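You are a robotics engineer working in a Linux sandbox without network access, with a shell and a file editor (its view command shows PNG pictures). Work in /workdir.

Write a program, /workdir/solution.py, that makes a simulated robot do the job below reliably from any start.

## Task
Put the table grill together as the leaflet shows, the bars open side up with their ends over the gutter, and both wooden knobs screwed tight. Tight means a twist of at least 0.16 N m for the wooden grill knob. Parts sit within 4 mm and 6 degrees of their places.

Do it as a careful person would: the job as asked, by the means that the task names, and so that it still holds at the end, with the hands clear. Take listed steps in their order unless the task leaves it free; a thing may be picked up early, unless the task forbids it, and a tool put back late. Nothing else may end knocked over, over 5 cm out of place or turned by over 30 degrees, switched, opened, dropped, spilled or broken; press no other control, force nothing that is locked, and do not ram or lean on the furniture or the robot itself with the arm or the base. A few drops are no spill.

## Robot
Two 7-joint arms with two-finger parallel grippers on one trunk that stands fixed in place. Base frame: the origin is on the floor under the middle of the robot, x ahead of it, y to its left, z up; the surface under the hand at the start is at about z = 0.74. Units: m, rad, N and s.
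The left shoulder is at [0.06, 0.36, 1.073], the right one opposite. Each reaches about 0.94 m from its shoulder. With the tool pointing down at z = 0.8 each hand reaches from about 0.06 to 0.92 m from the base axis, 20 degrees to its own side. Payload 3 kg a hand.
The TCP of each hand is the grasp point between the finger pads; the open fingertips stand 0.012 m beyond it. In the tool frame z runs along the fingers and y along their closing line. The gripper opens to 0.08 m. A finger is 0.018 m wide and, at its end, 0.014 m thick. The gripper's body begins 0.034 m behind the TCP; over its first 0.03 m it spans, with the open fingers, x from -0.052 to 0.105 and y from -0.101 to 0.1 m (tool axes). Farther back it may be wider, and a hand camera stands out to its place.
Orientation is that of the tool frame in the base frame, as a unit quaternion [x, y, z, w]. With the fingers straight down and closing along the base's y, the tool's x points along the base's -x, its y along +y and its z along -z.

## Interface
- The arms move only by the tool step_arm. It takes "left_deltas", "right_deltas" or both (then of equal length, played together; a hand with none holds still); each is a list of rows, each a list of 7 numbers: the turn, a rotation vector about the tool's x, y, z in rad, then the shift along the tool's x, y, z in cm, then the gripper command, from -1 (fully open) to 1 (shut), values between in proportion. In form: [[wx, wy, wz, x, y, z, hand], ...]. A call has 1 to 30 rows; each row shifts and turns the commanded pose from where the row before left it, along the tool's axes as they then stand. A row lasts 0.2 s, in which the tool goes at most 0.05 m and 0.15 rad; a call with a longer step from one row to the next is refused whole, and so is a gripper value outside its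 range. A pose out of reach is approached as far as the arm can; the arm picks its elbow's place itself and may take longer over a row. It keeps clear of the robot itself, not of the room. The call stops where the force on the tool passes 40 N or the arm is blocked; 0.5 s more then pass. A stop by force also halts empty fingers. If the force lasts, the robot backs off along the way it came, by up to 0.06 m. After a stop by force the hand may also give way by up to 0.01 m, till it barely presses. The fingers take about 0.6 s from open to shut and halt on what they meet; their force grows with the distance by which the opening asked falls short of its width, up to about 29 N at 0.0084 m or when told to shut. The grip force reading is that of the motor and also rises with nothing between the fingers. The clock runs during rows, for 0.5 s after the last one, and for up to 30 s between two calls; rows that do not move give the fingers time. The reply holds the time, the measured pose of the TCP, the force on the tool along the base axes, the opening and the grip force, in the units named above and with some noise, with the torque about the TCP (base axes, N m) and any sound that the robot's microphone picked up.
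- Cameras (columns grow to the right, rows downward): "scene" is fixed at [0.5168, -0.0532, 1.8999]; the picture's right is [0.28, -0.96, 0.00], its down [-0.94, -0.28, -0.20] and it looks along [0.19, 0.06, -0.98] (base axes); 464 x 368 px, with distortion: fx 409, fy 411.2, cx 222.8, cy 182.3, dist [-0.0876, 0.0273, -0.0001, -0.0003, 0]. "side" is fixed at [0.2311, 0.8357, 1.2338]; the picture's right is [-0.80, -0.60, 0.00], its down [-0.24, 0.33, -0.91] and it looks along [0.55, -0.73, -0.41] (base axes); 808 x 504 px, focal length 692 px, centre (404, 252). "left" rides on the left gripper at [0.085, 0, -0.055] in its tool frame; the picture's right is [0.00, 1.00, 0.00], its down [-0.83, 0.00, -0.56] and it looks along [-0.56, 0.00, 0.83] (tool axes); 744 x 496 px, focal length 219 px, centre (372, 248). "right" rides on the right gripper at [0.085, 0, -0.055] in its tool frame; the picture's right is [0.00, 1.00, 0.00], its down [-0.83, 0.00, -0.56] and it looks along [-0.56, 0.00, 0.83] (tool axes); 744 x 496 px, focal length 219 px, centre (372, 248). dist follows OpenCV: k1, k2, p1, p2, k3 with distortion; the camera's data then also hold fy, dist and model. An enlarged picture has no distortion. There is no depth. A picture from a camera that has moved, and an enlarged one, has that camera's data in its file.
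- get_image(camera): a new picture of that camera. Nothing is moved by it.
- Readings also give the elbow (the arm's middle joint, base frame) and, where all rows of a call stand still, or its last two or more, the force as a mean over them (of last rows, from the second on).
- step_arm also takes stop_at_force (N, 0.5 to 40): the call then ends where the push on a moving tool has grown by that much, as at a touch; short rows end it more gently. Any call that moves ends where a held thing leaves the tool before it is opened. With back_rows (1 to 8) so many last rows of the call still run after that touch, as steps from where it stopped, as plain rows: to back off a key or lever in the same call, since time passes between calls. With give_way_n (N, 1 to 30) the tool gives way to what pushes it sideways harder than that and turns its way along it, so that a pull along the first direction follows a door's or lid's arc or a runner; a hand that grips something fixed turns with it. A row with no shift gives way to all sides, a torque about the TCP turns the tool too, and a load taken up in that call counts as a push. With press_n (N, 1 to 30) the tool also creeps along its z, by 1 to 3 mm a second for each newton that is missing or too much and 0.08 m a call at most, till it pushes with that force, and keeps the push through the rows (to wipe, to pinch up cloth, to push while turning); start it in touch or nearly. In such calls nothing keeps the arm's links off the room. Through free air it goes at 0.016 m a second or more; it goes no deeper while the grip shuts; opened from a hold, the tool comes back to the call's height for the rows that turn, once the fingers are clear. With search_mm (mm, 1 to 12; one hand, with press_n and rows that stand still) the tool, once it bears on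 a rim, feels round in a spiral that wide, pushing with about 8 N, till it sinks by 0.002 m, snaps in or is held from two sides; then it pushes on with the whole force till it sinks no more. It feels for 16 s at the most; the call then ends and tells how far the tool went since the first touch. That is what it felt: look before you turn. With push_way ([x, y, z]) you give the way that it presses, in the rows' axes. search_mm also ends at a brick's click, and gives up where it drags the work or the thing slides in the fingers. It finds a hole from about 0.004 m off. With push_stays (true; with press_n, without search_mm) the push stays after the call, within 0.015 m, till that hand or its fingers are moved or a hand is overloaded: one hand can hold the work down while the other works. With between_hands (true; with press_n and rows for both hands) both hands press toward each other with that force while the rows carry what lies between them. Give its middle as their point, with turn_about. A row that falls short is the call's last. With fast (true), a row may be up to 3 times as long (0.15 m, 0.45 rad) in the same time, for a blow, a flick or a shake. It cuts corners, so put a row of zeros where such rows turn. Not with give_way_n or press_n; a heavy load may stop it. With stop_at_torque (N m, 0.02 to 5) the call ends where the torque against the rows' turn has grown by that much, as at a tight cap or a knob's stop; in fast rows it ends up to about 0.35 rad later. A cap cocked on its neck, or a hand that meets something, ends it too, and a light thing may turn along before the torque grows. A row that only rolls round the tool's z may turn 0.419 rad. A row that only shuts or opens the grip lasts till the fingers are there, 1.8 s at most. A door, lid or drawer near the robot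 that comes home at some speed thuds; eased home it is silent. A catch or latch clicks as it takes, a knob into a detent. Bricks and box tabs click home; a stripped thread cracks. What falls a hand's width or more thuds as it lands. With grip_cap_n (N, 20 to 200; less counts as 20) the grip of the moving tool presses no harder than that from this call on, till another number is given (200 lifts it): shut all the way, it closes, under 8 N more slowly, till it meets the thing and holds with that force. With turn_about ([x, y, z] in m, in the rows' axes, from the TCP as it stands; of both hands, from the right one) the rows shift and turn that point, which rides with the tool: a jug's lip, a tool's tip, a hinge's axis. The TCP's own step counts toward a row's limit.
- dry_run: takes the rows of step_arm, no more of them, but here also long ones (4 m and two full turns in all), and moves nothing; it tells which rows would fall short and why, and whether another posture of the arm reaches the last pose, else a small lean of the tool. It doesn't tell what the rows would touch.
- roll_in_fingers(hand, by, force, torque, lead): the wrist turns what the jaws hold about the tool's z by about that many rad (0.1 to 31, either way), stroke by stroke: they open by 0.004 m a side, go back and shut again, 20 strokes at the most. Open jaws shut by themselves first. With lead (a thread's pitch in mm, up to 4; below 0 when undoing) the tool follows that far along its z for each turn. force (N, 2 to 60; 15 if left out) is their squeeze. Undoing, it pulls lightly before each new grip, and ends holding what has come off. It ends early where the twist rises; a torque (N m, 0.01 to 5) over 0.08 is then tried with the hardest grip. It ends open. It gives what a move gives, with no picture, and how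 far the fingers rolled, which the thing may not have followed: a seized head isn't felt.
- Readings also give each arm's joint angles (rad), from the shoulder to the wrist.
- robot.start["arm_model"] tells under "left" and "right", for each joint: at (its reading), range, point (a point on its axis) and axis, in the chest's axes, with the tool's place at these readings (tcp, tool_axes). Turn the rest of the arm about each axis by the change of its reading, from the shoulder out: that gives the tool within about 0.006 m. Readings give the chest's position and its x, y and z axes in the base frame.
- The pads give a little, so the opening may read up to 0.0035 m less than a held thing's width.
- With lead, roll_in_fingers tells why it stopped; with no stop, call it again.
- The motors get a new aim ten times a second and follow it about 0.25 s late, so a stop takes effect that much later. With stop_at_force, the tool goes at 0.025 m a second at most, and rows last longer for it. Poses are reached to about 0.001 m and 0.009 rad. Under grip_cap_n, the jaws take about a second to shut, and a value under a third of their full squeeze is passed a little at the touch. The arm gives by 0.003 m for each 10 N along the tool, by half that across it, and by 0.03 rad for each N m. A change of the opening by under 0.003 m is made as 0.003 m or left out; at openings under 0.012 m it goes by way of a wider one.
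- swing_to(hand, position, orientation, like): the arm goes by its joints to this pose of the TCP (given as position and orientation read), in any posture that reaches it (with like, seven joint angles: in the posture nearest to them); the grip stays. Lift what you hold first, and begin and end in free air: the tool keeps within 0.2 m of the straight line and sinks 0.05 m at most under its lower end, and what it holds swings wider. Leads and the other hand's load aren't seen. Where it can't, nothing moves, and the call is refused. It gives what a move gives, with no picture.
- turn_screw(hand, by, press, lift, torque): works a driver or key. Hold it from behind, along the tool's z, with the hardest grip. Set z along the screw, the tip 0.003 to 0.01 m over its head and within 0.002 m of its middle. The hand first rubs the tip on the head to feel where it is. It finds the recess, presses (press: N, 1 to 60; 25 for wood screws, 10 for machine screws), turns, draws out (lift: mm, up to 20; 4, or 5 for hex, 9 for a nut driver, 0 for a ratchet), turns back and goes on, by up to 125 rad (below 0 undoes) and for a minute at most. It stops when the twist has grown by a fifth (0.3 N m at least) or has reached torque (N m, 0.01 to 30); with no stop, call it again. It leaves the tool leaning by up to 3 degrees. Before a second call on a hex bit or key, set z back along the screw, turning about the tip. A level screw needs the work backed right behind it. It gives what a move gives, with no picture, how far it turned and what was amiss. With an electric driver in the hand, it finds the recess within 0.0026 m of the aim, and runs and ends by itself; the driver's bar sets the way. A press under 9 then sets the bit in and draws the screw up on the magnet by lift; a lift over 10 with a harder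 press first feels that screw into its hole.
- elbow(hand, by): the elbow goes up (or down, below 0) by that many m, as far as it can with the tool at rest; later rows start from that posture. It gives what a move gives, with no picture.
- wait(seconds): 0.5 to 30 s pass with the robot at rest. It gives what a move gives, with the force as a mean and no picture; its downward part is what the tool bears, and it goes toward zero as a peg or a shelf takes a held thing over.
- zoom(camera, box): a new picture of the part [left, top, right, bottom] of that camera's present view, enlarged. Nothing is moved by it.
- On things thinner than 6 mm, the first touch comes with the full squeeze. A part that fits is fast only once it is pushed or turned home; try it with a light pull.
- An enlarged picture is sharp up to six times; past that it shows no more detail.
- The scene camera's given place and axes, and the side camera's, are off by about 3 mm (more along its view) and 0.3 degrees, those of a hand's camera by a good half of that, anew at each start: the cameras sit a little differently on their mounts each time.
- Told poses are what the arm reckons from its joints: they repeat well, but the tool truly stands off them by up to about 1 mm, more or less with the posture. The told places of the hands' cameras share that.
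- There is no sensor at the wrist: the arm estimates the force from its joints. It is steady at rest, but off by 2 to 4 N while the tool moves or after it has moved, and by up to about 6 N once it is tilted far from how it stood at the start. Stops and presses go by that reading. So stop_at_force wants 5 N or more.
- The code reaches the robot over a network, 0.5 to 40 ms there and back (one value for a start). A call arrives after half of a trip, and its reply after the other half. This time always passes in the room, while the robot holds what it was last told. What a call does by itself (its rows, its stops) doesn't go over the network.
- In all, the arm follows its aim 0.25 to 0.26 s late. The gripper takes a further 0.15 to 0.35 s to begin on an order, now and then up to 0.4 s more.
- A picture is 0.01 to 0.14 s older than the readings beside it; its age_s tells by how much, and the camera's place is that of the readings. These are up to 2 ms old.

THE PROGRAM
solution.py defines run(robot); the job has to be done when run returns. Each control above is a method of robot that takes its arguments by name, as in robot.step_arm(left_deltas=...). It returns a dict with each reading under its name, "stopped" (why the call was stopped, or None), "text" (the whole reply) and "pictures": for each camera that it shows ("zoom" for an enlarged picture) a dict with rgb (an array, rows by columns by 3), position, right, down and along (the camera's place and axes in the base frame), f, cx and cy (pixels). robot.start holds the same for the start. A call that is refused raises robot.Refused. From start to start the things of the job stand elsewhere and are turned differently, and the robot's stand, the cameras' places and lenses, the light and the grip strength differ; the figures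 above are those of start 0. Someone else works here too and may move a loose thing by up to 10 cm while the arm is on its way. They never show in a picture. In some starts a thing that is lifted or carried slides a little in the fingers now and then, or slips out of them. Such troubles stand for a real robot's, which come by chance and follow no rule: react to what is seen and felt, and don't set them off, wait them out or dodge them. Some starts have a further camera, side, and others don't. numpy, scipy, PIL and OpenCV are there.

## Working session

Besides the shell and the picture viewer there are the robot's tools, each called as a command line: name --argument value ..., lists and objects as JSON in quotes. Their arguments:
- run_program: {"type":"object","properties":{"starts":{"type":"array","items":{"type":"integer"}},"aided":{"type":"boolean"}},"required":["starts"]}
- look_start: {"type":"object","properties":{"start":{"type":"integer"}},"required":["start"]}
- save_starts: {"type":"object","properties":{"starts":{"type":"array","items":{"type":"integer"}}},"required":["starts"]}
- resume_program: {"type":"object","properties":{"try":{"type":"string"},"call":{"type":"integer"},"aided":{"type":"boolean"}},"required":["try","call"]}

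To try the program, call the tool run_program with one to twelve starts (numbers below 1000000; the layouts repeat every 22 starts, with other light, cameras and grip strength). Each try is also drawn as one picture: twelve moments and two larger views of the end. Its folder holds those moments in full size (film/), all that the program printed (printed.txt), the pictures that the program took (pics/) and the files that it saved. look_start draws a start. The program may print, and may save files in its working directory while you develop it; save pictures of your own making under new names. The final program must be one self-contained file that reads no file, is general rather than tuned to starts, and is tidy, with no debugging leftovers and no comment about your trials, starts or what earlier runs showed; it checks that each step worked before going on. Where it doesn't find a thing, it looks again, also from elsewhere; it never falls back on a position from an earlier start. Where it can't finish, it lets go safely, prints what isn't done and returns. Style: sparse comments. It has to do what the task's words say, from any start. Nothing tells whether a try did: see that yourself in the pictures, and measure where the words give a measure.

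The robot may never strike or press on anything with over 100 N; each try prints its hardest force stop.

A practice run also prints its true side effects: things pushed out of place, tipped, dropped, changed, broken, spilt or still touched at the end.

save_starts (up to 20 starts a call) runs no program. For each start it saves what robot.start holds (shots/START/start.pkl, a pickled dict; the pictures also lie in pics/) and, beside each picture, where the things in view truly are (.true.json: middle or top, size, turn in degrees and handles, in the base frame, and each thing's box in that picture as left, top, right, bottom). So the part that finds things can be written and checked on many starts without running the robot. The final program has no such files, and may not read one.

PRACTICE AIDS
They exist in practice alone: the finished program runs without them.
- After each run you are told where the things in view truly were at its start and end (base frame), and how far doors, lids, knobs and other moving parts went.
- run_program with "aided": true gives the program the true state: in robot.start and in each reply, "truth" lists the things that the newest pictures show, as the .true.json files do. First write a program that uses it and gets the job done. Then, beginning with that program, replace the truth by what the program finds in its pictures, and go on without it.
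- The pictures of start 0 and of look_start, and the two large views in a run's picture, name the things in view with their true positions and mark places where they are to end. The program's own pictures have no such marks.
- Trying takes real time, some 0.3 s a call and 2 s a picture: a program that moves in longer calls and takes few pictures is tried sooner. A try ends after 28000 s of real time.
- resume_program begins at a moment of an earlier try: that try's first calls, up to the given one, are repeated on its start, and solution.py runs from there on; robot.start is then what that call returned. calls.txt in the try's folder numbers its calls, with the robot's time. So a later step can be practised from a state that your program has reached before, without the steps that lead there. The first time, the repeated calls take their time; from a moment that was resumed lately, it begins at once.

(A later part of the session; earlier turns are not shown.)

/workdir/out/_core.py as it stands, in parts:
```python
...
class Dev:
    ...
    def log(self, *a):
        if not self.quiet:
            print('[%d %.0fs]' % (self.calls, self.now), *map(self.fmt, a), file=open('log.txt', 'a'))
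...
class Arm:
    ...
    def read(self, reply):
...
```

run_program --starts '[1,2,3,5,7,9,12,14,16,17,19,20]' --aided true

```text
start 1: the program ran to its end; ended at 2161 s after 1001 calls; force stops 0; side effects: none; picture: runs/017_start1/film.png
truly, at the start (base frame, m): table grill body middle [0.746, 0.074, 0.781], turned -159.0 degrees; grill bar middle [0.852, 0.492, 0.766], turned -89.0 degrees; grill bar middle [0.853, 0.454, 0.766], turned -89.0 degrees; grill bar middle [0.854, 0.416, 0.766], turned -89.0 degrees; grill bar middle [0.855, 0.378, 0.766], turned -89.0 degrees; grill bar middle [0.856, 0.34, 0.766], turned -89.0 degrees; grill bar middle [0.856, 0.302, 0.766], turned -89.0 degrees; notched bearer middle [0.8, -0.205, 0.766], turned 0.0 degrees; notched bearer middle [0.8, -0.242, 0.766], turned 0.0 degrees; grease gutter middle [0.8, -0.29, 0.762], turned 0.0 degrees; fire brick middle [0.728, -0.344, 0.763], turned -90.0 degrees; fire brick middle [0.728, -0.408, 0.763], turned -90.0 degrees; fire brick middle [0.872, -0.344, 0.763], turned -90.0 degrees; fire brick middle [0.872, -0.408, 0.763], turned -90.0 degrees; wooden grill knob middle [0.66, 0.456, 0.767], turned 132.0 degrees; wooden grill knob middle [0.702, 0.344, 0.777], turned -179.0 degrees
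truly, at the end (base frame, m): table grill body middle [0.652, 0.02, 0.781], turned -90.0 degrees; grill bar middle [0.663, 0.124, 0.828], turned -90.0 degrees; grill bar middle [0.664, 0.082, 0.828], turned 90.0 degrees; grill bar middle [0.662, 0.041, 0.828], turned 90.0 degrees; grill bar middle [0.665, -0.002, 0.828], turned 90.0 degrees; grill bar middle [0.665, -0.043, 0.828], turned 90.0 degrees; grill bar middle [0.662, -0.085, 0.828], turned -90.0 degrees; notched bearer middle [0.741, 0.019, 0.817], turned 90.0 degrees; notched bearer middle [0.598, 0.02, 0.811], turned 90.0 degrees; grease gutter middle [0.566, 0.021, 0.797], turned 90.0 degrees; fire brick middle [0.669, -0.076, 0.772], turned -90.0 degrees; fire brick middle [0.669, -0.013, 0.772], turned -90.0 degrees; fire brick middle [0.668, 0.116, 0.772], turned -90.0 degrees; fire brick middle [0.669, 0.051, 0.772], turned -90.0 degrees; wooden grill knob middle [0.67, 0.193, 0.828], turned 61.0 degrees; wooden grill knob middle [0.669, -0.153, 0.828], turned 129.0 degrees
stopped in row 5 (right hand): the held thing left the tool; the commanded pose is now the measured one
stopped in row 5 (right hand): the held thing left the tool; the commanded pose is now the measured one
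the knob has not gone down tight
a brick has left its place
no brick is in sight
no brick is in sight
no brick is in sight
no brick is in sight
no brick is in sight
a brick has left its place
no brick is in sight
no brick is in sight
no brick is in sight
a brick has left its place
no brick is in sight
no brick is in sight
no brick is in sight
no brick is in sight
no brick is in sight
no brick is in sight
no brick is in sight
Not done: 3 x brick, 1 x knob

start 2: the program ran to its end; ended at 776 s after 570 calls; force stops 0; side effects: none; picture: runs/017_start2/film.png
truly, at the start (base frame, m): table grill body middle [0.675, 0.076, 0.781], turned -90.0 degrees; grill bar middle [0.813, 0.535, 0.766], turned -89.0 degrees; grill bar middle [0.581, 0.536, 0.748], turned -178.0 degrees; grill bar middle [0.814, 0.459, 0.766], turned -89.0 degrees; grill bar middle [0.815, 0.421, 0.766], turned -89.0 degrees; grill bar middle [0.815, 0.383, 0.766], turned -89.0 degrees; grill bar middle [0.816, 0.345, 0.766], turned -89.0 degrees; notched bearer middle [0.75, -0.155, 0.766], turned 0.0 degrees; notched bearer middle [0.75, -0.192, 0.766], turned 0.0 degrees; grease gutter middle [0.75, -0.24, 0.762], turned 0.0 degrees; fire brick middle [0.678, -0.294, 0.763], turned -90.0 degrees; fire brick middle [0.678, -0.358, 0.763], turned -90.0 degrees; fire brick middle [0.822, -0.294, 0.763], turned -90.0 degrees; fire brick middle [0.822, -0.358, 0.763], turned -90.0 degrees; wooden grill knob middle [0.652, 0.52, 0.767], turned -26.0 degrees; wooden grill knob middle [0.648, 0.333, 0.767], turned 150.0 degrees
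truly, at the end (base frame, m): table grill body middle [0.615, 0.069, 0.781], turned -90.0 degrees; grill bar middle [0.624, 0.132, 0.828], turned -90.0 degrees; grill bar middle [0.625, 0.174, 0.828], turned -90.0 degrees; grill bar middle [0.626, 0.006, 0.828], turned -90.0 degrees; grill bar middle [0.625, 0.047, 0.828], turned -90.0 degrees; grill bar middle [0.626, 0.089, 0.828], turned -90.0 degrees; grill bar middle [0.625, -0.036, 0.828], turned -90.0 degrees; notched bearer middle [0.56, 0.069, 0.811], turned 90.0 degrees; notched bearer middle [0.704, 0.069, 0.817], turned 90.0 degrees; grease gutter middle [0.53, 0.07, 0.797], turned 90.0 degrees; fire brick middle [0.632, -0.025, 0.772], turned -90.0 degrees; fire brick middle [0.632, 0.037, 0.772], turned -90.0 degrees; fire brick middle [0.632, 0.165, 0.772], turned -90.0 degrees; fire brick middle [0.632, 0.101, 0.772], turned -90.0 degrees; wooden grill knob middle [0.656, 0.528, 0.767], turned 64.0 degrees; wooden grill knob middle [0.653, 0.341, 0.767], turned 60.0 degrees
there is no room to take the knob so
a brick has left its place
no brick is in sight
no brick is in sight
no brick is in sight
no brick is in sight
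no brick is in sight
no brick is in sight
no brick is in sight
Not done: 1 x brick, 2 x knob

start 3: the program ran to its end; ended at 1479 s after 861 calls; force stops 0; side effects: none; picture: runs/017_start3/film.png
truly, at the start (base frame, m): table grill body middle [0.719, -0.138, 0.781], turned -3.0 degrees; grill bar middle [0.806, 0.388, 0.766], turned -86.0 degrees; grill bar middle [0.808, 0.35, 0.766], turned -86.0 degrees; grill bar middle [0.811, 0.312, 0.766], turned -86.0 degrees; grill bar middle [0.814, 0.275, 0.766], turned -86.0 degrees; grill bar middle [0.817, 0.237, 0.766], turned -86.0 degrees; grill bar middle [0.819, 0.199, 0.766], turned -86.0 degrees; notched bearer middle [0.75, -0.305, 0.766], turned 0.0 degrees; notched bearer middle [0.75, -0.342, 0.766], turned 0.0 degrees; grease gutter middle [0.75, -0.39, 0.762], turned 0.0 degrees; fire brick middle [0.678, -0.444, 0.763], turned -90.0 degrees; fire brick middle [0.678, -0.508, 0.763], turned -90.0 degrees; fire brick middle [0.822, -0.444, 0.763], turned -90.0 degrees; fire brick middle [0.822, -0.508, 0.763], turned -90.0 degrees; wooden grill knob middle [0.623, 0.32, 0.767], turned 49.0 degrees; wooden grill knob middle [0.625, 0.24, 0.767], turned -61.0 degrees
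truly, at the end (base frame, m): table grill body middle [0.633, -0.029, 0.781], turned -90.0 degrees; grill bar middle [0.643, -0.008, 0.828], turned -89.0 degrees; grill bar middle [0.645, 0.033, 0.828], turned -89.0 degrees; grill bar middle [0.644, 0.075, 0.828], turned 91.0 degrees; grill bar middle [0.644, -0.051, 0.828], turned 91.0 degrees; grill bar middle [0.645, -0.092, 0.828], turned 91.0 degrees; grill bar middle [0.644, -0.134, 0.828], turned -89.0 degrees; notched bearer middle [0.578, -0.03, 0.811], turned 90.0 degrees; notched bearer middle [0.722, -0.029, 0.817], turned 90.0 degrees; grease gutter middle [0.547, -0.03, 0.797], turned 90.0 degrees; fire brick middle [0.65, 0.065, 0.772], turned -89.0 degrees; fire brick middle [0.65, -0.061, 0.772], turned -89.0 degrees; fire brick middle [0.65, -0.125, 0.772], turned -90.0 degrees; fire brick middle [0.649, 0.003, 0.772], turned -89.0 degrees; wooden grill knob middle [0.624, 0.324, 0.767], turned 77.0 degrees; wooden grill knob middle [0.651, -0.202, 0.828], turned 98.0 degrees
the fingers did not get round the bar
there is no room to take the knob so
a brick has left its place
a brick has left its place
no brick can be taken
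no brick can be taken
no brick is in sight
a brick has left its place
no brick is in sight
no brick is in sight
a brick has left its place
no brick is in sight
a bearer has left its place
no brick is in sight
no brick is in sight
no brick is in sight
no brick is in sight
no brick can be taken
no brick is in sight
no brick is in sight
Not done: 4 x brick, 1 x bearer, 1 x knob

start 5: the program ran to its end; ended at 1770 s after 878 calls; force stops 0; side effects: none; picture: runs/017_start5/film.png
truly, at the start (base frame, m): table grill body middle [0.701, -0.061, 0.781], turned -82.0 degrees; grill bar middle [0.795, 0.38, 0.766], turned -90.0 degrees; grill bar middle [0.795, 0.342, 0.766], turned -90.0 degrees; grill bar middle [0.795, 0.304, 0.766], turned -90.0 degrees; grill bar middle [0.795, 0.266, 0.766], turned -90.0 degrees; grill bar middle [0.795, 0.228, 0.766], turned -90.0 degrees; grill bar middle [0.795, 0.19, 0.766], turned -90.0 degrees; notched bearer middle [0.75, -0.305, 0.766], turned 0.0 degrees; notched bearer middle [0.75, -0.342, 0.766], turned 0.0 degrees; grease gutter middle [0.75, -0.39, 0.762], turned 0.0 degrees; fire brick middle [0.678, -0.444, 0.763], turned -90.0 degrees; fire brick middle [0.678, -0.508, 0.763], turned -90.0 degrees; fire brick middle [0.822, -0.444, 0.763], turned -90.0 degrees; fire brick middle [0.822, -0.508, 0.763], turned -90.0 degrees; wooden grill knob middle [0.566, 0.329, 0.756], turned 3.0 degrees; wooden grill knob middle [0.647, 0.203, 0.767], turned -40.0 degrees
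truly, at the end (base frame, m): table grill body middle [0.624, -0.06, 0.781], turned -90.0 degrees; grill bar middle [0.637, 0.003, 0.828], turned -90.0 degrees; grill bar middle [0.634, 0.045, 0.828], turned -90.0 degrees; grill bar middle [0.635, -0.039, 0.828], turned 90.0 degrees; grill bar middle [0.634, -0.081, 0.828], turned 90.0 degrees; grill bar middle [0.635, -0.123, 0.828], turned 90.0 degrees; grill bar middle [0.637, -0.165, 0.828], turned -90.0 degrees; notched bearer middle [0.714, -0.06, 0.817], turned 90.0 degrees; notched bearer middle [0.569, -0.06, 0.811], turned 90.0 degrees; grease gutter middle [0.538, -0.061, 0.797], turned 90.0 degrees; fire brick middle [0.641, -0.156, 0.772], turned -90.0 degrees; fire brick middle [0.641, -0.093, 0.772], turned -90.0 degrees; fire brick middle [0.642, 0.036, 0.772], turned -90.0 degrees; fire brick middle [0.642, -0.029, 0.772], turned -90.0 degrees; wooden grill knob middle [0.641, 0.113, 0.828], turned 47.0 degrees; wooden grill knob middle [0.642, -0.233, 0.828], turned -140.0 degrees
a brick has left its place
the grill is not complete
a bar has left its place
no brick can be taken
no brick can be taken
no brick can be taken
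no brick can be taken
no brick can be taken
no brick is in sight
a brick has left its place
a brick has left its place
no brick can be taken
no brick can be taken
no brick can be taken
no brick can be taken
no brick can be taken
no brick can be taken
no brick can be taken
Not done: 3 x brick, 1 x bar

start 7: the program ran to its end; ended at 809 s after 583 calls; force stops 0; side effects: none; picture: runs/017_start7/film.png
truly, at the start (base frame, m): table grill body middle [0.803, 0.036, 0.781], turned 88.0 degrees; grill bar middle [0.837, 0.491, 0.766], turned -91.0 degrees; grill bar middle [0.837, 0.453, 0.766], turned -91.0 degrees; grill bar middle [0.836, 0.415, 0.766], turned -91.0 degrees; grill bar middle [0.835, 0.377, 0.766], turned -91.0 degrees; grill bar middle [0.834, 0.339, 0.766], turned -91.0 degrees; grill bar middle [0.834, 0.301, 0.766], turned -91.0 degrees; notched bearer middle [0.8, -0.205, 0.766], turned 0.0 degrees; notched bearer middle [0.8, -0.242, 0.766], turned 0.0 degrees; grease gutter middle [0.8, -0.29, 0.762], turned 0.0 degrees; fire brick middle [0.728, -0.344, 0.763], turned -90.0 degrees; fire brick middle [0.728, -0.408, 0.763], turned -90.0 degrees; fire brick middle [0.872, -0.344, 0.763], turned -90.0 degrees; fire brick middle [0.872, -0.408, 0.763], turned -90.0 degrees; wooden grill knob middle [0.626, 0.263, 0.756], turned -109.0 degrees; wooden grill knob middle [0.657, 0.339, 0.767], turned -123.0 degrees
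truly, at the end (base frame, m): table grill body middle [0.68, 0.011, 0.781], turned 90.0 degrees; grill bar middle [0.837, 0.491, 0.766], turned -91.0 degrees; grill bar middle [0.837, 0.453, 0.766], turned -91.0 degrees; grill bar middle [0.836, 0.415, 0.766], turned -91.0 degrees; grill bar middle [0.835, 0.377, 0.766], turned -91.0 degrees; grill bar middle [0.834, 0.339, 0.766], turned -91.0 degrees; grill bar middle [0.834, 0.301, 0.766], turned -91.0 degrees; notched bearer middle [0.8, -0.205, 0.766], turned 0.0 degrees; notched bearer middle [0.8, -0.242, 0.766], turned 0.0 degrees; grease gutter middle [0.801, -0.302, 0.762], turned 6.0 degrees; fire brick middle [0.662, -0.086, 0.772], turned -90.0 degrees; fire brick middle [0.662, 0.104, 0.772], turned -90.0 degrees; fire brick middle [0.764, -0.343, 0.763], turned -84.0 degrees; fire brick middle [0.663, -0.022, 0.772], turned -90.0 degrees; wooden grill knob middle [0.626, 0.263, 0.756], turned -109.0 degrees; wooden grill knob middle [0.657, 0.339, 0.767], turned -123.0 degrees
the brick is not where it was
the fingers did not get round the brick
the fingers did not get round the brick
the fingers did not get round the brick
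the fingers did not get round the brick
the fingers did not get round the brick
the fingers did not get round the brick
the fingers did not get round the brick
Not done: 1 x brick, 2 x bearer, 1 x gutter, 6 x bar, 2 x knob

start 9: the program ran to its end; ended at 1058 s after 507 calls; force stops 0; side effects: none; picture: runs/017_start9/film.png
truly, at the start (base frame, m): table grill body middle [0.727, 0.004, 0.781], turned 178.0 degrees; grill bar middle [0.805, 0.436, 0.766], turned -86.0 degrees; grill bar middle [0.808, 0.398, 0.766], turned -86.0 degrees; grill bar middle [0.811, 0.36, 0.766], turned -86.0 degrees; grill bar middle [0.813, 0.322, 0.766], turned -86.0 degrees; grill bar middle [0.816, 0.284, 0.766], turned -86.0 degrees; grill bar middle [0.819, 0.246, 0.766], turned -86.0 degrees; notched bearer middle [0.75, -0.255, 0.766], turned 0.0 degrees; notched bearer middle [0.75, -0.292, 0.766], turned 0.0 degrees; grease gutter middle [0.75, -0.34, 0.762], turned 0.0 degrees; fire brick middle [0.678, -0.394, 0.763], turned -90.0 degrees; fire brick middle [0.678, -0.458, 0.763], turned -90.0 degrees; fire brick middle [0.822, -0.394, 0.763], turned -90.0 degrees; fire brick middle [0.822, -0.458, 0.763], turned -90.0 degrees; wooden grill knob middle [0.59, 0.358, 0.756], turned 61.0 degrees; wooden grill knob middle [0.625, 0.287, 0.767], turned -179.0 degrees
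truly, at the end (base frame, m): table grill body middle [0.642, -0.011, 0.781], turned -90.0 degrees; grill bar middle [0.653, 0.051, 0.828], turned -90.0 degrees; grill bar middle [0.652, 0.093, 0.828], turned -90.0 degrees; grill bar middle [0.653, 0.009, 0.828], turned 90.0 degrees; grill bar middle [0.652, -0.033, 0.828], turned 90.0 degrees; grill bar middle [0.653, -0.075, 0.828], turned 90.0 degrees; grill bar middle [0.651, -0.117, 0.828], turned -90.0 degrees; notched bearer middle [0.587, -0.011, 0.811], turned 90.0 degrees; notched bearer middle [0.731, -0.012, 0.817], turned 90.0 degrees; grease gutter middle [0.557, -0.011, 0.797], turned 90.0 degrees; fire brick middle [0.658, -0.107, 0.772], turned -90.0 degrees; fire brick middle [0.658, -0.042, 0.772], turned -90.0 degrees; fire brick middle [0.659, 0.082, 0.772], turned -90.0 degrees; fire brick middle [0.658, 0.02, 0.772], turned -90.0 degrees; wooden grill knob middle [0.66, 0.162, 0.828], turned -101.0 degrees; wooden grill knob middle [0.659, -0.184, 0.828], turned 138.0 degrees
the knob is not where it was

start 12: the program ran to its end; ended at 1405 s after 791 calls; force stops 1, the hardest at 40 N; side effects: none; picture: runs/017_start12/film.png
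truly, at the start (base frame, m): table grill body middle [0.738, 0.041, 0.781], turned -1.0 degrees; grill bar middle [0.796, 0.442, 0.766], turned -102.0 degrees; grill bar middle [0.788, 0.404, 0.766], turned -102.0 degrees; grill bar middle [0.78, 0.367, 0.766], turned -102.0 degrees; grill bar middle [0.772, 0.33, 0.766], turned -102.0 degrees; grill bar middle [0.764, 0.293, 0.766], turned -102.0 degrees; grill bar middle [0.756, 0.256, 0.766], turned -102.0 degrees; notched bearer middle [0.726, -0.257, 0.766], turned 0.0 degrees; notched bearer middle [0.726, -0.294, 0.766], turned 0.0 degrees; grease gutter middle [0.727, -0.342, 0.762], turned 0.0 degrees; fire brick middle [0.655, -0.396, 0.763], turned -90.0 degrees; fire brick middle [0.655, -0.46, 0.763], turned -90.0 degrees; fire brick middle [0.799, -0.396, 0.763], turned -90.0 degrees; fire brick middle [0.799, -0.46, 0.763], turned -90.0 degrees; wooden grill knob middle [0.581, 0.439, 0.76], turned 108.0 degrees; wooden grill knob middle [0.608, 0.18, 0.756], turned 92.0 degrees
truly, at the end (base frame, m): table grill body middle [0.623, -0.056, 0.781], turned -90.0 degrees; grill bar middle [0.635, 0.007, 0.828], turned -91.0 degrees; grill bar middle [0.635, 0.049, 0.828], turned -91.0 degrees; grill bar middle [0.636, -0.035, 0.828], turned 89.0 degrees; grill bar middle [0.635, -0.077, 0.828], turned 90.0 degrees; grill bar middle [0.634, -0.119, 0.828], turned 89.0 degrees; grill bar middle [0.635, -0.161, 0.828], turned -90.0 degrees; notched bearer middle [0.713, -0.057, 0.817], turned 90.0 degrees; notched bearer middle [0.568, -0.056, 0.811], turned 90.0 degrees; grease gutter middle [0.538, -0.056, 0.797], turned 90.0 degrees; fire brick middle [0.64, -0.152, 0.772], turned -90.0 degrees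; fire brick middle [0.64, -0.088, 0.772], turned -90.0 degrees; fire brick middle [0.64, 0.04, 0.772], turned -90.0 degrees; fire brick middle [0.64, -0.024, 0.772], turned -90.0 degrees; wooden grill knob middle [0.581, 0.439, 0.76], turned 105.0 degrees; wooden grill knob middle [0.64, -0.229, 0.828], turned 174.0 degrees
the body did not follow
stopped in row 3 (right hand): the held thing left the tool; the commanded pose is now the measured one
no knob is in sight
a brick has left its place
no brick is in sight
a brick has left its place
no brick is in sight
a brick has left its place
no brick is in sight
no brick is in sight
a brick has left its place
no brick is in sight
no brick is in sight
no brick is in sight
no brick is in sight
no brick is in sight
Not done: 3 x brick, 1 x knob

start 14: the program ran to its end; ended at 1018 s after 730 calls; force stops 4, the hardest at 40 N; side effects: none; picture: runs/017_start14/film.png
truly, at the start (base frame, m): table grill body middle [0.77, 0.033, 0.781], turned 178.0 degrees; grill bar middle [0.833, 0.484, 0.766], turned -87.0 degrees; grill bar middle [0.835, 0.446, 0.766], turned -87.0 degrees; grill bar middle [0.837, 0.408, 0.766], turned -87.0 degrees; grill bar middle [0.839, 0.37, 0.766], turned -87.0 degrees; grill bar middle [0.841, 0.332, 0.766], turned -87.0 degrees; grill bar middle [0.844, 0.294, 0.766], turned -87.0 degrees; notched bearer middle [0.8, -0.205, 0.766], turned 0.0 degrees; notched bearer middle [0.8, -0.242, 0.766], turned 0.0 degrees; grease gutter middle [0.8, -0.29, 0.762], turned 0.0 degrees; fire brick middle [0.728, -0.344, 0.763], turned -90.0 degrees; fire brick middle [0.728, -0.408, 0.763], turned -90.0 degrees; fire brick middle [0.872, -0.344, 0.763],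 turned -90.0 degrees; fire brick middle [0.872, -0.408, 0.763], turned -90.0 degrees; wooden grill knob middle [0.641, 0.475, 0.767], turned 28.0 degrees; wooden grill knob middle [0.694, 0.209, 0.756], turned -86.0 degrees
truly, at the end (base frame, m): table grill body middle [0.663, -0.008, 0.781], turned -92.0 degrees; grill bar middle [0.833, 0.484, 0.766], turned -87.0 degrees; grill bar middle [0.835, 0.446, 0.766], turned -87.0 degrees; grill bar middle [0.837, 0.408, 0.766], turned -87.0 degrees; grill bar middle [0.839, 0.37, 0.766], turned -87.0 degrees; grill bar middle [0.841, 0.332, 0.766], turned -87.0 degrees; grill bar middle [0.844, 0.294, 0.766], turned -87.0 degrees; notched bearer middle [0.8, -0.205, 0.766], turned 0.0 degrees; notched bearer middle [0.8, -0.242, 0.766], turned 0.0 degrees; grease gutter middle [0.8, -0.302, 0.762], turned 1.0 degrees; fire brick middle [0.677, -0.105, 0.772], turned -92.0 degrees; fire brick middle [0.788, -0.339, 0.763], turned -89.0 degrees; fire brick middle [0.682, 0.085, 0.772], turned -91.0 degrees; fire brick middle [0.678, -0.041, 0.772], turned -91.0 degrees; wooden grill knob middle [0.641, 0.475, 0.767], turned 28.0 degrees; wooden grill knob middle [0.694, 0.209, 0.756], turned -86.0 degrees
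the body did not follow
the brick is not where it was
the fingers did not get round the brick
the fingers did not get round the brick
the fingers did not get round the brick
the fingers did not get round the brick
the fingers did not get round the brick
the fingers did not get round the brick
the fingers did not get round the brick
Not done: 1 x brick, 2 x bearer, 1 x gutter, 6 x bar, 2 x knob

start 16: the program ran to its end; ended at 1287 s after 708 calls; force stops 0; side effects: none; picture: runs/017_start16/film.png
truly, at the start (base frame, m): table grill body middle [0.712, -0.117, 0.781], turned -92.0 degrees; grill bar middle [0.805, 0.342, 0.766], turned -89.0 degrees; grill bar middle [0.806, 0.304, 0.766], turned -89.0 degrees; grill bar middle [0.806, 0.266, 0.766], turned -89.0 degrees; grill bar middle [0.807, 0.228, 0.766], turned -89.0 degrees; grill bar middle [0.808, 0.19, 0.766], turned -89.0 degrees; grill bar middle [0.808, 0.152, 0.766], turned -89.0 degrees; notched bearer middle [0.75, -0.355, 0.766], turned 0.0 degrees; notched bearer middle [0.75, -0.392, 0.766], turned 0.0 degrees; grease gutter middle [0.75, -0.44, 0.762], turned 0.0 degrees; fire brick middle [0.678, -0.494, 0.763], turned -90.0 degrees; fire brick middle [0.678, -0.558, 0.763], turned -90.0 degrees; fire brick middle [0.896, -0.263, 0.752], turned -161.0 degrees; fire brick middle [0.822, -0.558, 0.763], turned -90.0 degrees; wooden grill knob middle [0.546, 0.222, 0.756], turned 48.0 degrees; wooden grill knob middle [0.631, 0.137, 0.767], turned 61.0 degrees
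truly, at the end (base frame, m): table grill body middle [0.606, -0.1, 0.781], turned -90.0 degrees; grill bar middle [0.617, -0.038, 0.828], turned -90.0 degrees; grill bar middle [0.616, 0.004, 0.828], turned -90.0 degrees; grill bar middle [0.617, -0.08, 0.828], turned 89.0 degrees; grill bar middle [0.616, -0.122, 0.828], turned 89.0 degrees; grill bar middle [0.616, -0.164, 0.828], turned 90.0 degrees; grill bar middle [0.616, -0.206, 0.828], turned -90.0 degrees; notched bearer middle [0.55, -0.1, 0.811], turned 90.0 degrees; notched bearer middle [0.694, -0.101, 0.817], turned 90.0 degrees; grease gutter middle [0.519, -0.1, 0.797], turned 90.0 degrees; fire brick middle [0.622, -0.196, 0.772], turned -90.0 degrees; fire brick middle [0.622, -0.007, 0.772], turned -90.0 degrees; fire brick middle [0.623, -0.07, 0.772], turned -90.0 degrees; fire brick middle [0.622, -0.133, 0.772], turned -90.0 degrees; wooden grill knob middle [0.623, -0.273, 0.828], turned 119.0 degrees; wooden grill knob middle [0.623, 0.073, 0.828], turned 171.0 degrees
there is no room to take the brick so
stopped in row 5 (right hand): the held thing left the tool; the commanded pose is now the measured one
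stopped in row 5 (right hand): the held thing left the tool; the commanded pose is now the measured one

start 17: the program ran to its end; ended at 1445 s after 772 calls; force stops 0; side effects: none; picture: runs/017_start17/film.png
truly, at the start (base frame, m): table grill body middle [0.733, -0.007, 0.781], turned -93.0 degrees; grill bar middle [0.845, 0.43, 0.766], turned -90.0 degrees; grill bar middle [0.845, 0.392, 0.766], turned -90.0 degrees; grill bar middle [0.845, 0.354, 0.766], turned -90.0 degrees; grill bar middle [0.845, 0.316, 0.766], turned -90.0 degrees; grill bar middle [0.845, 0.278, 0.766], turned -90.0 degrees; grill bar middle [0.845, 0.24, 0.766], turned -90.0 degrees; notched bearer middle [0.8, -0.255, 0.766], turned 0.0 degrees; notched bearer middle [0.8, -0.292, 0.766], turned 0.0 degrees; grease gutter middle [0.8, -0.34, 0.762], turned 0.0 degrees; fire brick middle [0.728, -0.394, 0.763], turned -90.0 degrees; fire brick middle [0.64, -0.457, 0.762], turned -86.0 degrees; fire brick middle [0.872, -0.394, 0.763], turned -90.0 degrees; fire brick middle [0.872, -0.458, 0.763], turned -90.0 degrees; wooden grill knob middle [0.685, 0.361, 0.767], turned 23.0 degrees; wooden grill knob middle [0.691, 0.25, 0.767], turned -53.0 degrees
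truly, at the end (base frame, m): table grill body middle [0.664, -0.018, 0.781], turned -90.0 degrees; grill bar middle [0.676, 0.044, 0.828], turned -90.0 degrees; grill bar middle [0.676, 0.086, 0.828], turned -90.0 degrees; grill bar middle [0.677, 0.002, 0.828], turned 90.0 degrees; grill bar middle [0.677, -0.04, 0.828], turned 90.0 degrees; grill bar middle [0.677, -0.082, 0.828], turned 90.0 degrees; grill bar middle [0.675, -0.124, 0.828], turned -90.0 degrees; notched bearer middle [0.754, -0.019, 0.817], turned 90.0 degrees; notched bearer middle [0.609, -0.019, 0.811], turned 90.0 degrees; grease gutter middle [0.579, -0.018, 0.797], turned 90.0 degrees; fire brick middle [0.681, -0.112, 0.772], turned -90.0 degrees; fire brick middle [0.68, -0.051, 0.772], turned -90.0 degrees; fire brick middle [0.682, 0.078, 0.772], turned -90.0 degrees; fire brick middle [0.681, 0.014, 0.772], turned -90.0 degrees; wooden grill knob middle [0.683, 0.155, 0.828], turned 115.0 degrees; wooden grill knob middle [0.681, -0.191, 0.828], turned -132.0 degrees
the brick is not where it was
a brick has left its place
a brick has left its place
the grill is not complete
no brick is in sight
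a brick has left its place
no brick is in sight
a brick has left its place
no brick is in sight
no brick is in sight
no brick is in sight
no brick is in sight
no brick is in sight
no brick is in sight
no brick is in sight
Not done: 4 x brick

start 19: the program ran to its end; ended at 2284 s after 1114 calls; force stops 0; side effects: none; picture: runs/017_start19/film.png
truly, at the start (base frame, m): table grill body middle [0.738, 0.088, 0.781], turned -94.0 degrees; grill bar middle [0.795, 0.53, 0.766], turned -90.0 degrees; grill bar middle [0.795, 0.492, 0.766], turned -90.0 degrees; grill bar middle [0.795, 0.454, 0.766], turned -90.0 degrees; grill bar middle [0.795, 0.416, 0.766], turned -90.0 degrees; grill bar middle [0.795, 0.378, 0.766], turned -90.0 degrees; grill bar middle [0.795, 0.34, 0.766], turned -90.0 degrees; notched bearer middle [0.747, -0.155, 0.766], turned -2.0 degrees; notched bearer middle [0.745, -0.192, 0.766], turned -2.0 degrees; grease gutter middle [0.743, -0.24, 0.762], turned -2.0 degrees; fire brick middle [0.67, -0.291, 0.763], turned -92.0 degrees; fire brick middle [0.667, -0.355, 0.763], turned -92.0 degrees; fire brick middle [0.813, -0.297, 0.763], turned -92.0 degrees; fire brick middle [0.811, -0.36, 0.763], turned -92.0 degrees; wooden grill knob middle [0.562, 0.473, 0.756], turned 110.0 degrees; wooden grill knob middle [0.65, 0.364, 0.767], turned 115.0 degrees
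truly, at the end (base frame, m): table grill body middle [0.614, 0.071, 0.781], turned -90.0 degrees; grill bar middle [0.624, 0.175, 0.828], turned -90.0 degrees; grill bar middle [0.627, 0.133, 0.828], turned 90.0 degrees; grill bar middle [0.625, 0.091, 0.828], turned 90.0 degrees; grill bar middle [0.626, 0.049, 0.828], turned 90.0 degrees; grill bar middle [0.625, 0.007, 0.828], turned 90.0 degrees; grill bar middle [0.625, -0.035, 0.828], turned -90.0 degrees; notched bearer middle [0.704, 0.071, 0.817], turned 90.0 degrees; notched bearer middle [0.56, 0.07, 0.811], turned 90.0 degrees; grease gutter middle [0.528, 0.07, 0.797], turned 90.0 degrees; fire brick middle [0.631, -0.023, 0.772], turned -90.0 degrees; fire brick middle [0.631, 0.04, 0.772], turned -90.0 degrees; fire brick middle [0.631, 0.164, 0.772], turned -90.0 degrees; fire brick middle [0.631, 0.101, 0.772], turned -90.0 degrees; wooden grill knob middle [0.632, 0.244, 0.828], turned 2.0 degrees; wooden grill knob middle [0.631, -0.102, 0.828], turned -113.0 degrees
the brick is not where it was
a brick has left its place
a brick has left its place
the grill is not complete
a brick has left its place
no brick is in sight
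no brick can be taken
no brick is in sight
no brick can be taken
no brick can be taken
a brick has left its place
no brick is in sight
no brick is in sight
no brick is in sight
a bar has left its place
no brick is in sight
no brick can be taken
a bearer has left its place
no brick is in sight
no brick is in sight
no brick is in sight
no brick is in sight
no brick is in sight
no brick is in sight
a bar has left its place
no brick is in sight
no brick can be taken
no brick is in sight
no brick is in sight
no brick can be taken
no brick is in sight
no brick can be taken
Not done: 4 x brick, 1 x bearer, 2 x bar

start 20: the program ran to its end; ended at 1593 s after 826 calls; force stops 0; side effects: none; picture: runs/017_start20/film.png
truly, at the start (base frame, m): table grill body middle [0.735, -0.053, 0.781], turned -85.0 degrees; grill bar middle [0.795, 0.38, 0.766], turned -90.0 degrees; grill bar middle [0.795, 0.342, 0.766], turned -90.0 degrees; grill bar middle [0.568, 0.315, 0.748], turned 4.0 degrees; grill bar middle [0.795, 0.266, 0.766], turned -90.0 degrees; grill bar middle [0.795, 0.228, 0.766], turned -90.0 degrees; grill bar middle [0.795, 0.19, 0.766], turned -90.0 degrees; notched bearer middle [0.743, -0.312, 0.766], turned 0.0 degrees; notched bearer middle [0.743, -0.349, 0.766], turned 0.0 degrees; grease gutter middle [0.852, -0.38, 0.762], turned -179.0 degrees; fire brick middle [0.67, -0.451, 0.763], turned -90.0 degrees; fire brick middle [0.67, -0.515, 0.763], turned -90.0 degrees; fire brick middle [0.814, -0.451, 0.763], turned -90.0 degrees; fire brick middle [0.814, -0.515, 0.763], turned -90.0 degrees; wooden grill knob middle [0.657, 0.311, 0.767], turned -30.0 degrees; wooden grill knob middle [0.645, 0.196, 0.767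], turned 6.0 degrees
truly, at the end (base frame, m): table grill body middle [0.624, -0.05, 0.781], turned -90.0 degrees; grill bar middle [0.634, -0.03, 0.828], turned -90.0 degrees; grill bar middle [0.634, 0.012, 0.828], turned -90.0 degrees; grill bar middle [0.634, 0.054, 0.828], turned 90.0 degrees; grill bar middle [0.634, -0.114, 0.828], turned -90.0 degrees; grill bar middle [0.635, -0.072, 0.828], turned -90.0 degrees; grill bar middle [0.635, -0.156, 0.828], turned -90.0 degrees; notched bearer middle [0.713, -0.051, 0.817], turned 90.0 degrees; notched bearer middle [0.569, -0.051, 0.811], turned 90.0 degrees; grease gutter middle [0.539, -0.05, 0.797], turned -90.0 degrees; fire brick middle [0.641, -0.146, 0.772], turned -90.0 degrees; fire brick middle [0.641, -0.083, 0.772], turned -90.0 degrees; fire brick middle [0.641, 0.045, 0.772], turned -90.0 degrees; fire brick middle [0.641, -0.019, 0.772], turned -90.0 degrees; wooden grill knob middle [0.642, -0.223, 0.828], turned -163.0 degrees; wooden grill knob middle [0.641, 0.123, 0.828], turned 45.0 degrees
a brick has left its place
a brick has left its place
a bar has left its place
the grill is not complete
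no brick is in sight
no brick is in sight
a brick has left its place
no brick is in sight
no brick is in sight
no brick is in sight
a brick has left its place
no brick can be taken
no brick is in sight
no brick is in sight
no brick is in sight
no brick is in sight
no brick is in sight
no brick is in sight
Not done: 4 x brick, 1 x bar
```

```bash
cd /workdir; grep -E "roll_in" runs/017_start1/log.txt | cut -c1-200; python3 - <<'E'
import glob,re,numpy as np,collections
R=collections.defaultdict(list)
for f in glob.glob('runs/017_*/log.txt'):
    nb=0;L=open(f).read().split('\n')
    for l in L:
        if '== fill bar' in l: nb=1
        m=re.search(r'review (\w+) \[.* m (\S+) .*\((\S+) (\S+)\)$',l)
        if m: R[m[1],nb].append([float(x) for x in m.groups()[1:]])
for k,v in sorted(R.items()):
    v=np.array(v); print(k,len(v),'m',np.percentile(v[:,0],[0,2,10,50]).round(2),'mm',np.percentile(v[:,1],[50,90,98,100]).round(1),'deg',np.percentile(v[:,2],[50,90,98,100]).round(1))
E
grep -h "TROUBLE review" runs/017_*/log.txt | grep -v "brick" | cut -c1-200
```

```text
[474 764s]    ! roll_in_fingers  | fingers rolled: 19.024 / strokes: 7
[475 830s]    ! roll_in_fingers  | fingers rolled: 15.708 / strokes: 6
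[476 856s]    ! roll_in_fingers the twist at the wrist rose to the torque asked for | fingers rolled: 2.374 / strokes: 3
[477 871s]    ! roll_in_fingers the twist at the wrist rose to the torque asked for | fingers rolled: 0.279 / strokes: 2
[478 902s]    ! roll_in_fingers  | fingers rolled: 3.002 / strokes: 3
[479 931s]    ! roll_in_fingers  | fingers rolled: 3.002 / strokes: 3
[480 950s]    ! roll_in_fingers  | fingers rolled: 3.002 / strokes: 3
[481 976s]    ! roll_in_fingers  | fingers rolled: 3.002 / strokes: 3
[519 1097s]    ! roll_in_fingers  | fingers rolled: 19.548 / strokes: 7
[520 1163s]    ! roll_in_fingers  | fingers rolled: 15.708 / strokes: 6
[521 1190s]    ! roll_in_fingers the twist at the wrist rose to the torque asked for | fingers rolled: 2.356 / strokes: 3
[522 1205s]    ! roll_in_fingers the twist at the wrist rose to the torque asked for | fingers rolled: 0.401 / strokes: 2
[523 1237s]    ! roll_in_fingers  | fingers rolled: 3.002 / strokes: 3
[524 1257s]    ! roll_in_fingers  | fingers rolled: 3.002 / strokes: 2
[525 1285s]    ! roll_in_fingers  | fingers rolled: 3.002 / strokes: 3
[526 1310s]    ! roll_in_fingers  | fingers rolled: 3.002 / strokes: 3
('bar', 1) 604 m [0.4  0.43 0.46 0.51] mm [1.3 2.1 2.7 4.6] deg [1.1 2.1 2.8 4.1]
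('bearer', 1) 200 m [0.41 0.42 0.46 0.54] mm [0.8 1.3 1.8 2.2] deg [0.6 1.8 4.2 8.7]
('brick', 0) 110 m [0.58 0.59 0.64 0.71] mm [1.4 1.7 2.1 2.3] deg [0.3 0.8 1.4 1.6]
('brick', 1) 160 m [0.   0.22 0.45 0.58] mm [1.7 3.5 5.3 6.7] deg [1.3 3.8 5.2 7.1]
('gutter', 1) 109 m [0.41 0.43 0.44 0.46] mm [1.2 1.5 1.9 2.8] deg [0.6 1.2 1.3 1.7]
('knob', 1) 163 m [0.54 0.55 0.57 0.66] mm [0.6 1.2 2.3 3.4] deg [0.8 1.2 1.4 2.1]
[742 1464s] !!!!!!!! TROUBLE review bar [623.5 175.7 830.5] yaw 0.2 pitch 2.3 roll -0.2 m 0.42 err[-0.5  0.7  2.5] 2
[794 1569s] !!!!!!!! TROUBLE review bearer [558.2  70.5 812.1] yaw 89.9 pitch 0.6 roll 8.5 m 0.60 err[-1.8  0.5  1.1] 1
[950 1895s] !!!!!!!! TROUBLE review bar [627.5 133.  831.6] yaw 0.1 pitch 4.3 roll 0.3 m 0.46 err[0.5 0.  3.6] 4
[482 991s] !!!!!!!! TROUBLE review bar [ 635.1 -155.4  831.2] yaw 179.8 pitch -1.4 roll -2.6 m 0.45 err[0.1 0.6 3.2] 1
[667 1154s] !!!!!!!! TROUBLE review bearer [576.1 -30.  812. ] yaw 90.4 pitch -0.1 roll 6.4 m 0.55 err[-1.9  0.   1. ] 0
[522 1049s] !!!!!!!! TROUBLE review bar [ 635.4 -165.6  831.6] yaw 179.8 pitch -2.3 roll -2.6 m 0.44 err[-1.6 -0.6  3.6] 2
```

```bash
cd /workdir && awk '/TROUBLE/{f++} f>=1&&f<=4' runs/017_start7/log.txt | grep -vE "swung|review|survey body" | cut -c1-250 | head -50; grep -E -B3 -A2 "slid (st|None)" runs/017_start1[24]/log.txt | cut -c14-400 | head -50
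```

```text
[74 104s] !!!!!!!! TROUBLE the brick is not where it was
[101 129s]   parts (4 2 1 6 2)
[101 129s] == fill brick [94.5  0.  32.5]
[101 129s] plan 12.70 right [ 728.5 -409.1  761.1] [-0.  0. 14.] [ 0.  0. -1.]
[106 144s]   seen brick [ 728.1 -408.4  760.6] yaw 0.0 pitch 0.6 roll -0.3 m 0.64 err[ 0.1 -0.4 -2.4] 1
[108 145s]   seen brick [ 728.4 -408.3  760.7] yaw 0.0 pitch 0.8 roll -0.4 m 0.64 err[ 0.4 -0.3 -2.3] 1
[110 149s]   down 0.16 [0.1 0.8 0.2] [-0.2  0.6 -1.4] 79.80
[111 151s]   shut 44.80 29.60 [ 0.9  0.5 -2. ]
[117 159s]    body [662.5  10.1 739.3] yaw 90.0 pitch 0.0 roll -0.1 m 0.46 err[ 0.  -0.9 -0.7] 0
[117 159s]   held brick [662.2 101.8 813.9] yaw 0.0 pitch -0.0 roll 10.8 m 0.51 err[ 0.2 -0.2 -2.1] 0 slid [-0.2 -0.1 -1.7  0.4  0.3  0. ]
[121 161s]    body [662.5   9.8 739.3] yaw 90.0 pitch 0.0 roll -0.1 m 0.47 err[-0.  -1.2 -0.7] 0
[121 161s]   held brick [662.8 102.5 808.9] yaw 0.1 pitch 0.3 roll 8.1 m 0.53 err[ 0.8 -0.5 -2.1] 0 slid [-0.   0.   0.   0.1 -0.  -0.1]
[124 169s]   lowered (0 0) -0.28 [ 0.2  0.9 -0.3] [-0.1  0.1 -1.3]
[126 169s]    body [662.3   9.8 739.3] yaw 90.0 pitch 0.0 roll -0.1 m 0.51 err[-0.2 -1.2 -0.7] 0
[126 169s]   held brick [662.5 103.2 774.4] yaw 0.1 pitch 0.1 roll 7.9 m 0.61 err[ 0.5 -0.8 -1.6] 0 slid [-0.2 -0.   0.1 -0.2 -0.2 -0.1]
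[126 169s]   before -1.85
[130 172s]    body [662.5   9.7 739.2] yaw 90.0 pitch 0.0 roll -0.1 m 0.51 err[ 0.  -1.3 -0.8] 0
[130 172s]   left brick [662.4 103.4 770.8] yaw 0.0 pitch 0.2 roll -0.3 m 0.66 err[ 0.4 -0.6 -1.2] 0 miss (1.21 0.39) [ 0.1  0.8 -0.9]
[130 172s] == fill brick [-31.5   0.   32.5]
[130 172s] plan 13.88 right [ 875.3 -408.8  762.6] [-2.5  0.  10.2] [ 0.2  0.  -1. ]
[133 179s]   seen brick [ 872.4 -408.3  760.9] yaw -0.1 pitch 0.7 roll 0.1 m 0.53 err[ 0.4 -0.3 -2.1] 1
[135 181s]   seen brick [ 872.9 -408.2  760.7] yaw -0.0 pitch 0.8 roll 0.0 m 0.58 err[ 0.9 -0.2 -2.3] 1
[137 185s]   down -0.18 [ 0.1  0.2 -0.2] [-0.7  0.2  1.5] 52.80
[138 186s]   shut 44.80 30.00 [0.8 0.8 0.9]
[144 193s]    body [662.5   9.7 739.5] yaw 90.0 pitch -0.0 roll -0.1 m 0.46 err[-0.  -1.3 -0.5] 0
[144 193s]   held brick [661.6 -22.5 808. ] yaw 0.2 pitch -1.0 roll 2.4 m 0.43 err[ 0.6 -0.5 -1. ] 1 slid [ 0.3 -0.3 -1.5 -2.2  0.6  0.4]
[146 200s]   lowered (0 0) 0.77 [ 0.6 -1.1  0.8] [-0.6  1.5 -2.1]
[148 200s]    body [662.8   9.8 739.3] yaw 90.0 pitch -0.0 roll -0.1 m 0.51 err[ 0.3 -1.2 -0.7] 0
[148 200s]   held brick [662.8 -22.9 775.5] yaw 0.0 pitch 0.5 roll -2.5 m 0.62 err[-0.2 -0.9 -1.5] 1 slid [ 0.1  0.1 -0.   2.3 -0.4 -0.4]
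[148 200s]   before -0.38
[152 204s]    body [662.5   9.7 739.5] yaw 90.0 pitch -0.0 roll -0.0 m 0.52 err[-0.  -1.3 -0.5] 0
[152 204s]   left brick [662.8 -23.2 771.2] yaw 0.1 pitch 0.2 roll -0.6 m 0.67 err[-0.2 -1.2 -0.8] 0 miss (1.72 0.59) [-0.3  1.4 -0.9]
[152 204s] == fill brick [31.5  0.  32.5]
[152 204s] shove inf 7.32 (right [  -0.9   -0.5   -0.    -0.5    0.9    0.     0.     0.    -1.   843.9 -337.5  785.1] [-10.6 -10.7   0. ])
[155 217s]    ! step_arm stopped in row 19 (right hand): the force on the tool changed by as much as was asked | 
[156 218s]   shoved [-10.6 -10.7   0. ] [3.  2.  3.6]
[181 242s]   parts (4 2 1 6 2)
[181 242s] plan 4.62 right [ 834.3 -348.6  761.8] [-0.   0.   9.5] [ 0.  0. -1.]
[186 255s]   seen brick [ 833.8 -348.4  760.5] yaw 4.4 pitch 0.8 roll -0.3 m 0.66 err[ 0.8 -0.4 -2.5] 1
[188 257s]   seen brick [ 833.6 -348.4  760.8] yaw 4.4 pitch 0.8 roll -0.4 m 0.64 err[ 0.6 -0.4 -2.2] 1
[190 260s]   down 0.25 [0.3 0.3 0.3] [ 0.1  1.2 -1.9] 79.70
[191 266s]   shut 47.70 29.40 [-3.5  3.3  3. ]
[191 266s] !!!!!!!! TROUBLE the fingers did not get round the brick
[219 292s]   parts (4 2 1 6 2)
[219 292s] == fill brick [31.5  0.  32.5]
[219 292s] plan 3.50 right [ 832.5 -334.2  762.2] [-0.   0.   9.5] [ 0.  0. -1.]
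[224 308s]   seen brick [ 831.9 -334.5  761. ] yaw 4.8 pitch 0.5 roll 1.4 m 0.65 err[-0.1  0.5 -2. ] 1
[226 309s]   seen brick [ 831.8 -334.6  761.1] yaw 4.8 pitch 0.6 roll 0.7 m 0.58 err[-0.2  0.4 -1.9] 1
[229 314s]   down 0.03 [-0.6  0.3  0. ] [ 1.3  2.3 -0.7] 58.70
[230 319s]   shut 47.70 30.00 [-1.   2.1 -2.4]
t12/log.txt-[26 24s] body way ((738 58 0) (690 -26 0) (690 -26 -15) (690 -26 -30) (690 -26 -45) (684 -26 -60) (620 -50 -90)) ([-70.   86.5  65. ] [ 67.5 -86.5  65.7])
t12/log.txt-[34 63s]    body [738.2  58.  739.9] yaw -0.7 pitch -0.1 roll 0.0 m 0.44 err[-0.1 -0.5 -0.1] 0
t12/log.txt-[39 75s]    ! step_arm stopped in row 22 (left hand): the force on the tool passed its limit at 40 N (the readings are from after the stop) | 
t12/log.txt:[39 75s] slid stopped in row 22 (left hand): the force on the tool passed its limit at 40 N (the readings are from after the stop); the commanded pose is now the measured one ((2.90 29.60 [ 0.5 -0.4  0.5] (85.03 78.48)) (3.10 30.50 [-10.4  -2.8   1.7] (204.75 78.56)))
t12/log.txt-[44 78s]    body [688.3 -28.7 740. ] yaw -11.6 pitch -0.2 roll 0.1 m 0.46 err[-1.3 -0.8  0. ] 0
t12/log.txt-[44 78s] !!!!!!!! TROUBLE the body did not follow

t12/log.txt-[74 109s]   parts (4 2 1 6 1)
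t12/log.txt-[74 109s] body way ((688 -28 -11) (690 -32 -11) (690 -32 -26) (690 -32 -41) (678 -38 -56) (660 -44 -71) (640 -50 -90)) ([-105.    86.5   65. ] [105.  -86.5  65. ])
t12/log.txt-[82 137s]    body [688.3 -29.  740. ] yaw -11.6 pitch -0.1 roll -0.0 m 0.44 err[-1.3 -1.1  0. ] 0
t12/log.txt:[89 152s] slid None ((3.10 29.70 [-5.9  1.4  2. ] (0.52 0.28)) (3.10 30.50 [ 6.5  4.5 -0.8] (0.63 0.33)))
t12/log.txt-[94 156s]    body [640.  -49.5 740.3] yaw -89.9 pitch -0.0 roll -0.0 m 0.45 err[-0.5 -0.5  0.3] 0
t12/log.txt-[94 156s] == fill brick [94.5  0.  32.5]

t12/log.txt-[181 266s]   parts (4 2 1 6 1)
t12/log.txt-[181 266s] body way ((640 -49 -89) (640 -60 -90)) ([-141.5   42.    78. ] [141.5 -42.   78. ])
t12/log.txt-[188 286s]    body [640.3 -49.5 739.8] yaw -89.9 pitch 0.1 roll -0.1 m 0.45 err[-0.2 -0.5 -0.2] 0
t12/log.txt:[193 293s] slid None ((3.10 30.10 [-1.5  6.4  2.8] (4.54 0.14)) (3.10 29.40 [3.7 7.3 0.3] (4.42 0.06)))
t12/log.txt-[198 296s]    body [640.2 -55.7 740.1] yaw -90.0 pitch 0.0 roll -0.1 m 0.44 err[-0.3  0.3  0.1] 0
t12/log.txt-[198 296s] == fill brick [31.5  0.  32.5]

t14/log.txt-[27 24s] body way ((769 15 178) (738 -2 178) (744 -2 -166) (744 -2 -151) (738 -2 -136) (732 -2 -121) (702 -8 -106) (680 -10 -90)) ([ -0.  -86.5  65. ] [105.   86.5  65. ])
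t14/log.txt-[35 58s]    body [770.1  16.3 740.7] yaw 178.2 pitch -0.1 roll -0.0 m 0.42 err[0.7 0.7 0.7] 0
t14/log.txt-[40 69s]    ! step_arm stopped in row 14 (right hand): the force on the tool passed its limit at 40 N (the readings are from after the stop) | 
t14/log.txt:[40 69s] slid stopped in row 14 (right hand): the force on the tool passed its limit at 40 N (the readings are from after the stop); the commanded pose is now the measured one ((2.90 20.90 [-7.8  0.5  2.5] (167.94 85.66)) (2.90 21.10 [-0.2 -3.1  0.5] (126.75 85.54)))
t14/log.txt-[45 71s]    body [740.2  -1.9 740.9] yaw -175.8 pitch -0.1 roll -0.0 m 0.42 err[-0.   0.6  0.9] 0
t14/log.txt-[45 71s] !!!!!!!! TROUBLE the body did not follow

t14/log.txt-[76 103s]   parts (4 2 1 6 2)
t14/log.txt-[76 103s] body way ((740 -2 -175) (738 -2 -175) (744 -2 -160) (744 -2 -145) (738 -2 -130) (720 -2 -115) (680 -10 -90)) ([-35.  -86.5  65. ] [105.   86.5  65. ])
t14/log.txt-[84 122s]    body [740.2  -2.  740.8] yaw -175.8 pitch -0.1 roll -0.1 m 0.42 err[0.  0.4 0.8] 0
t14/log.txt:[90 137s] slid None ((3.50 22.00 [11.6 -4.8 -0.3] (1.84 0.29)) (3.50 20.90 [-10.5   5.5   0.5] (3.04 0.45)))
t14/log.txt-[96 140s]    body [680.1  -9.  741. ] yaw -91.5 pitch -0.1 roll -0.1 m 0.44 err[-0.4 -0.4  1. ] 0
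t14/log.txt-[96 140s] == fill brick [94.5  0.  32.5]
```

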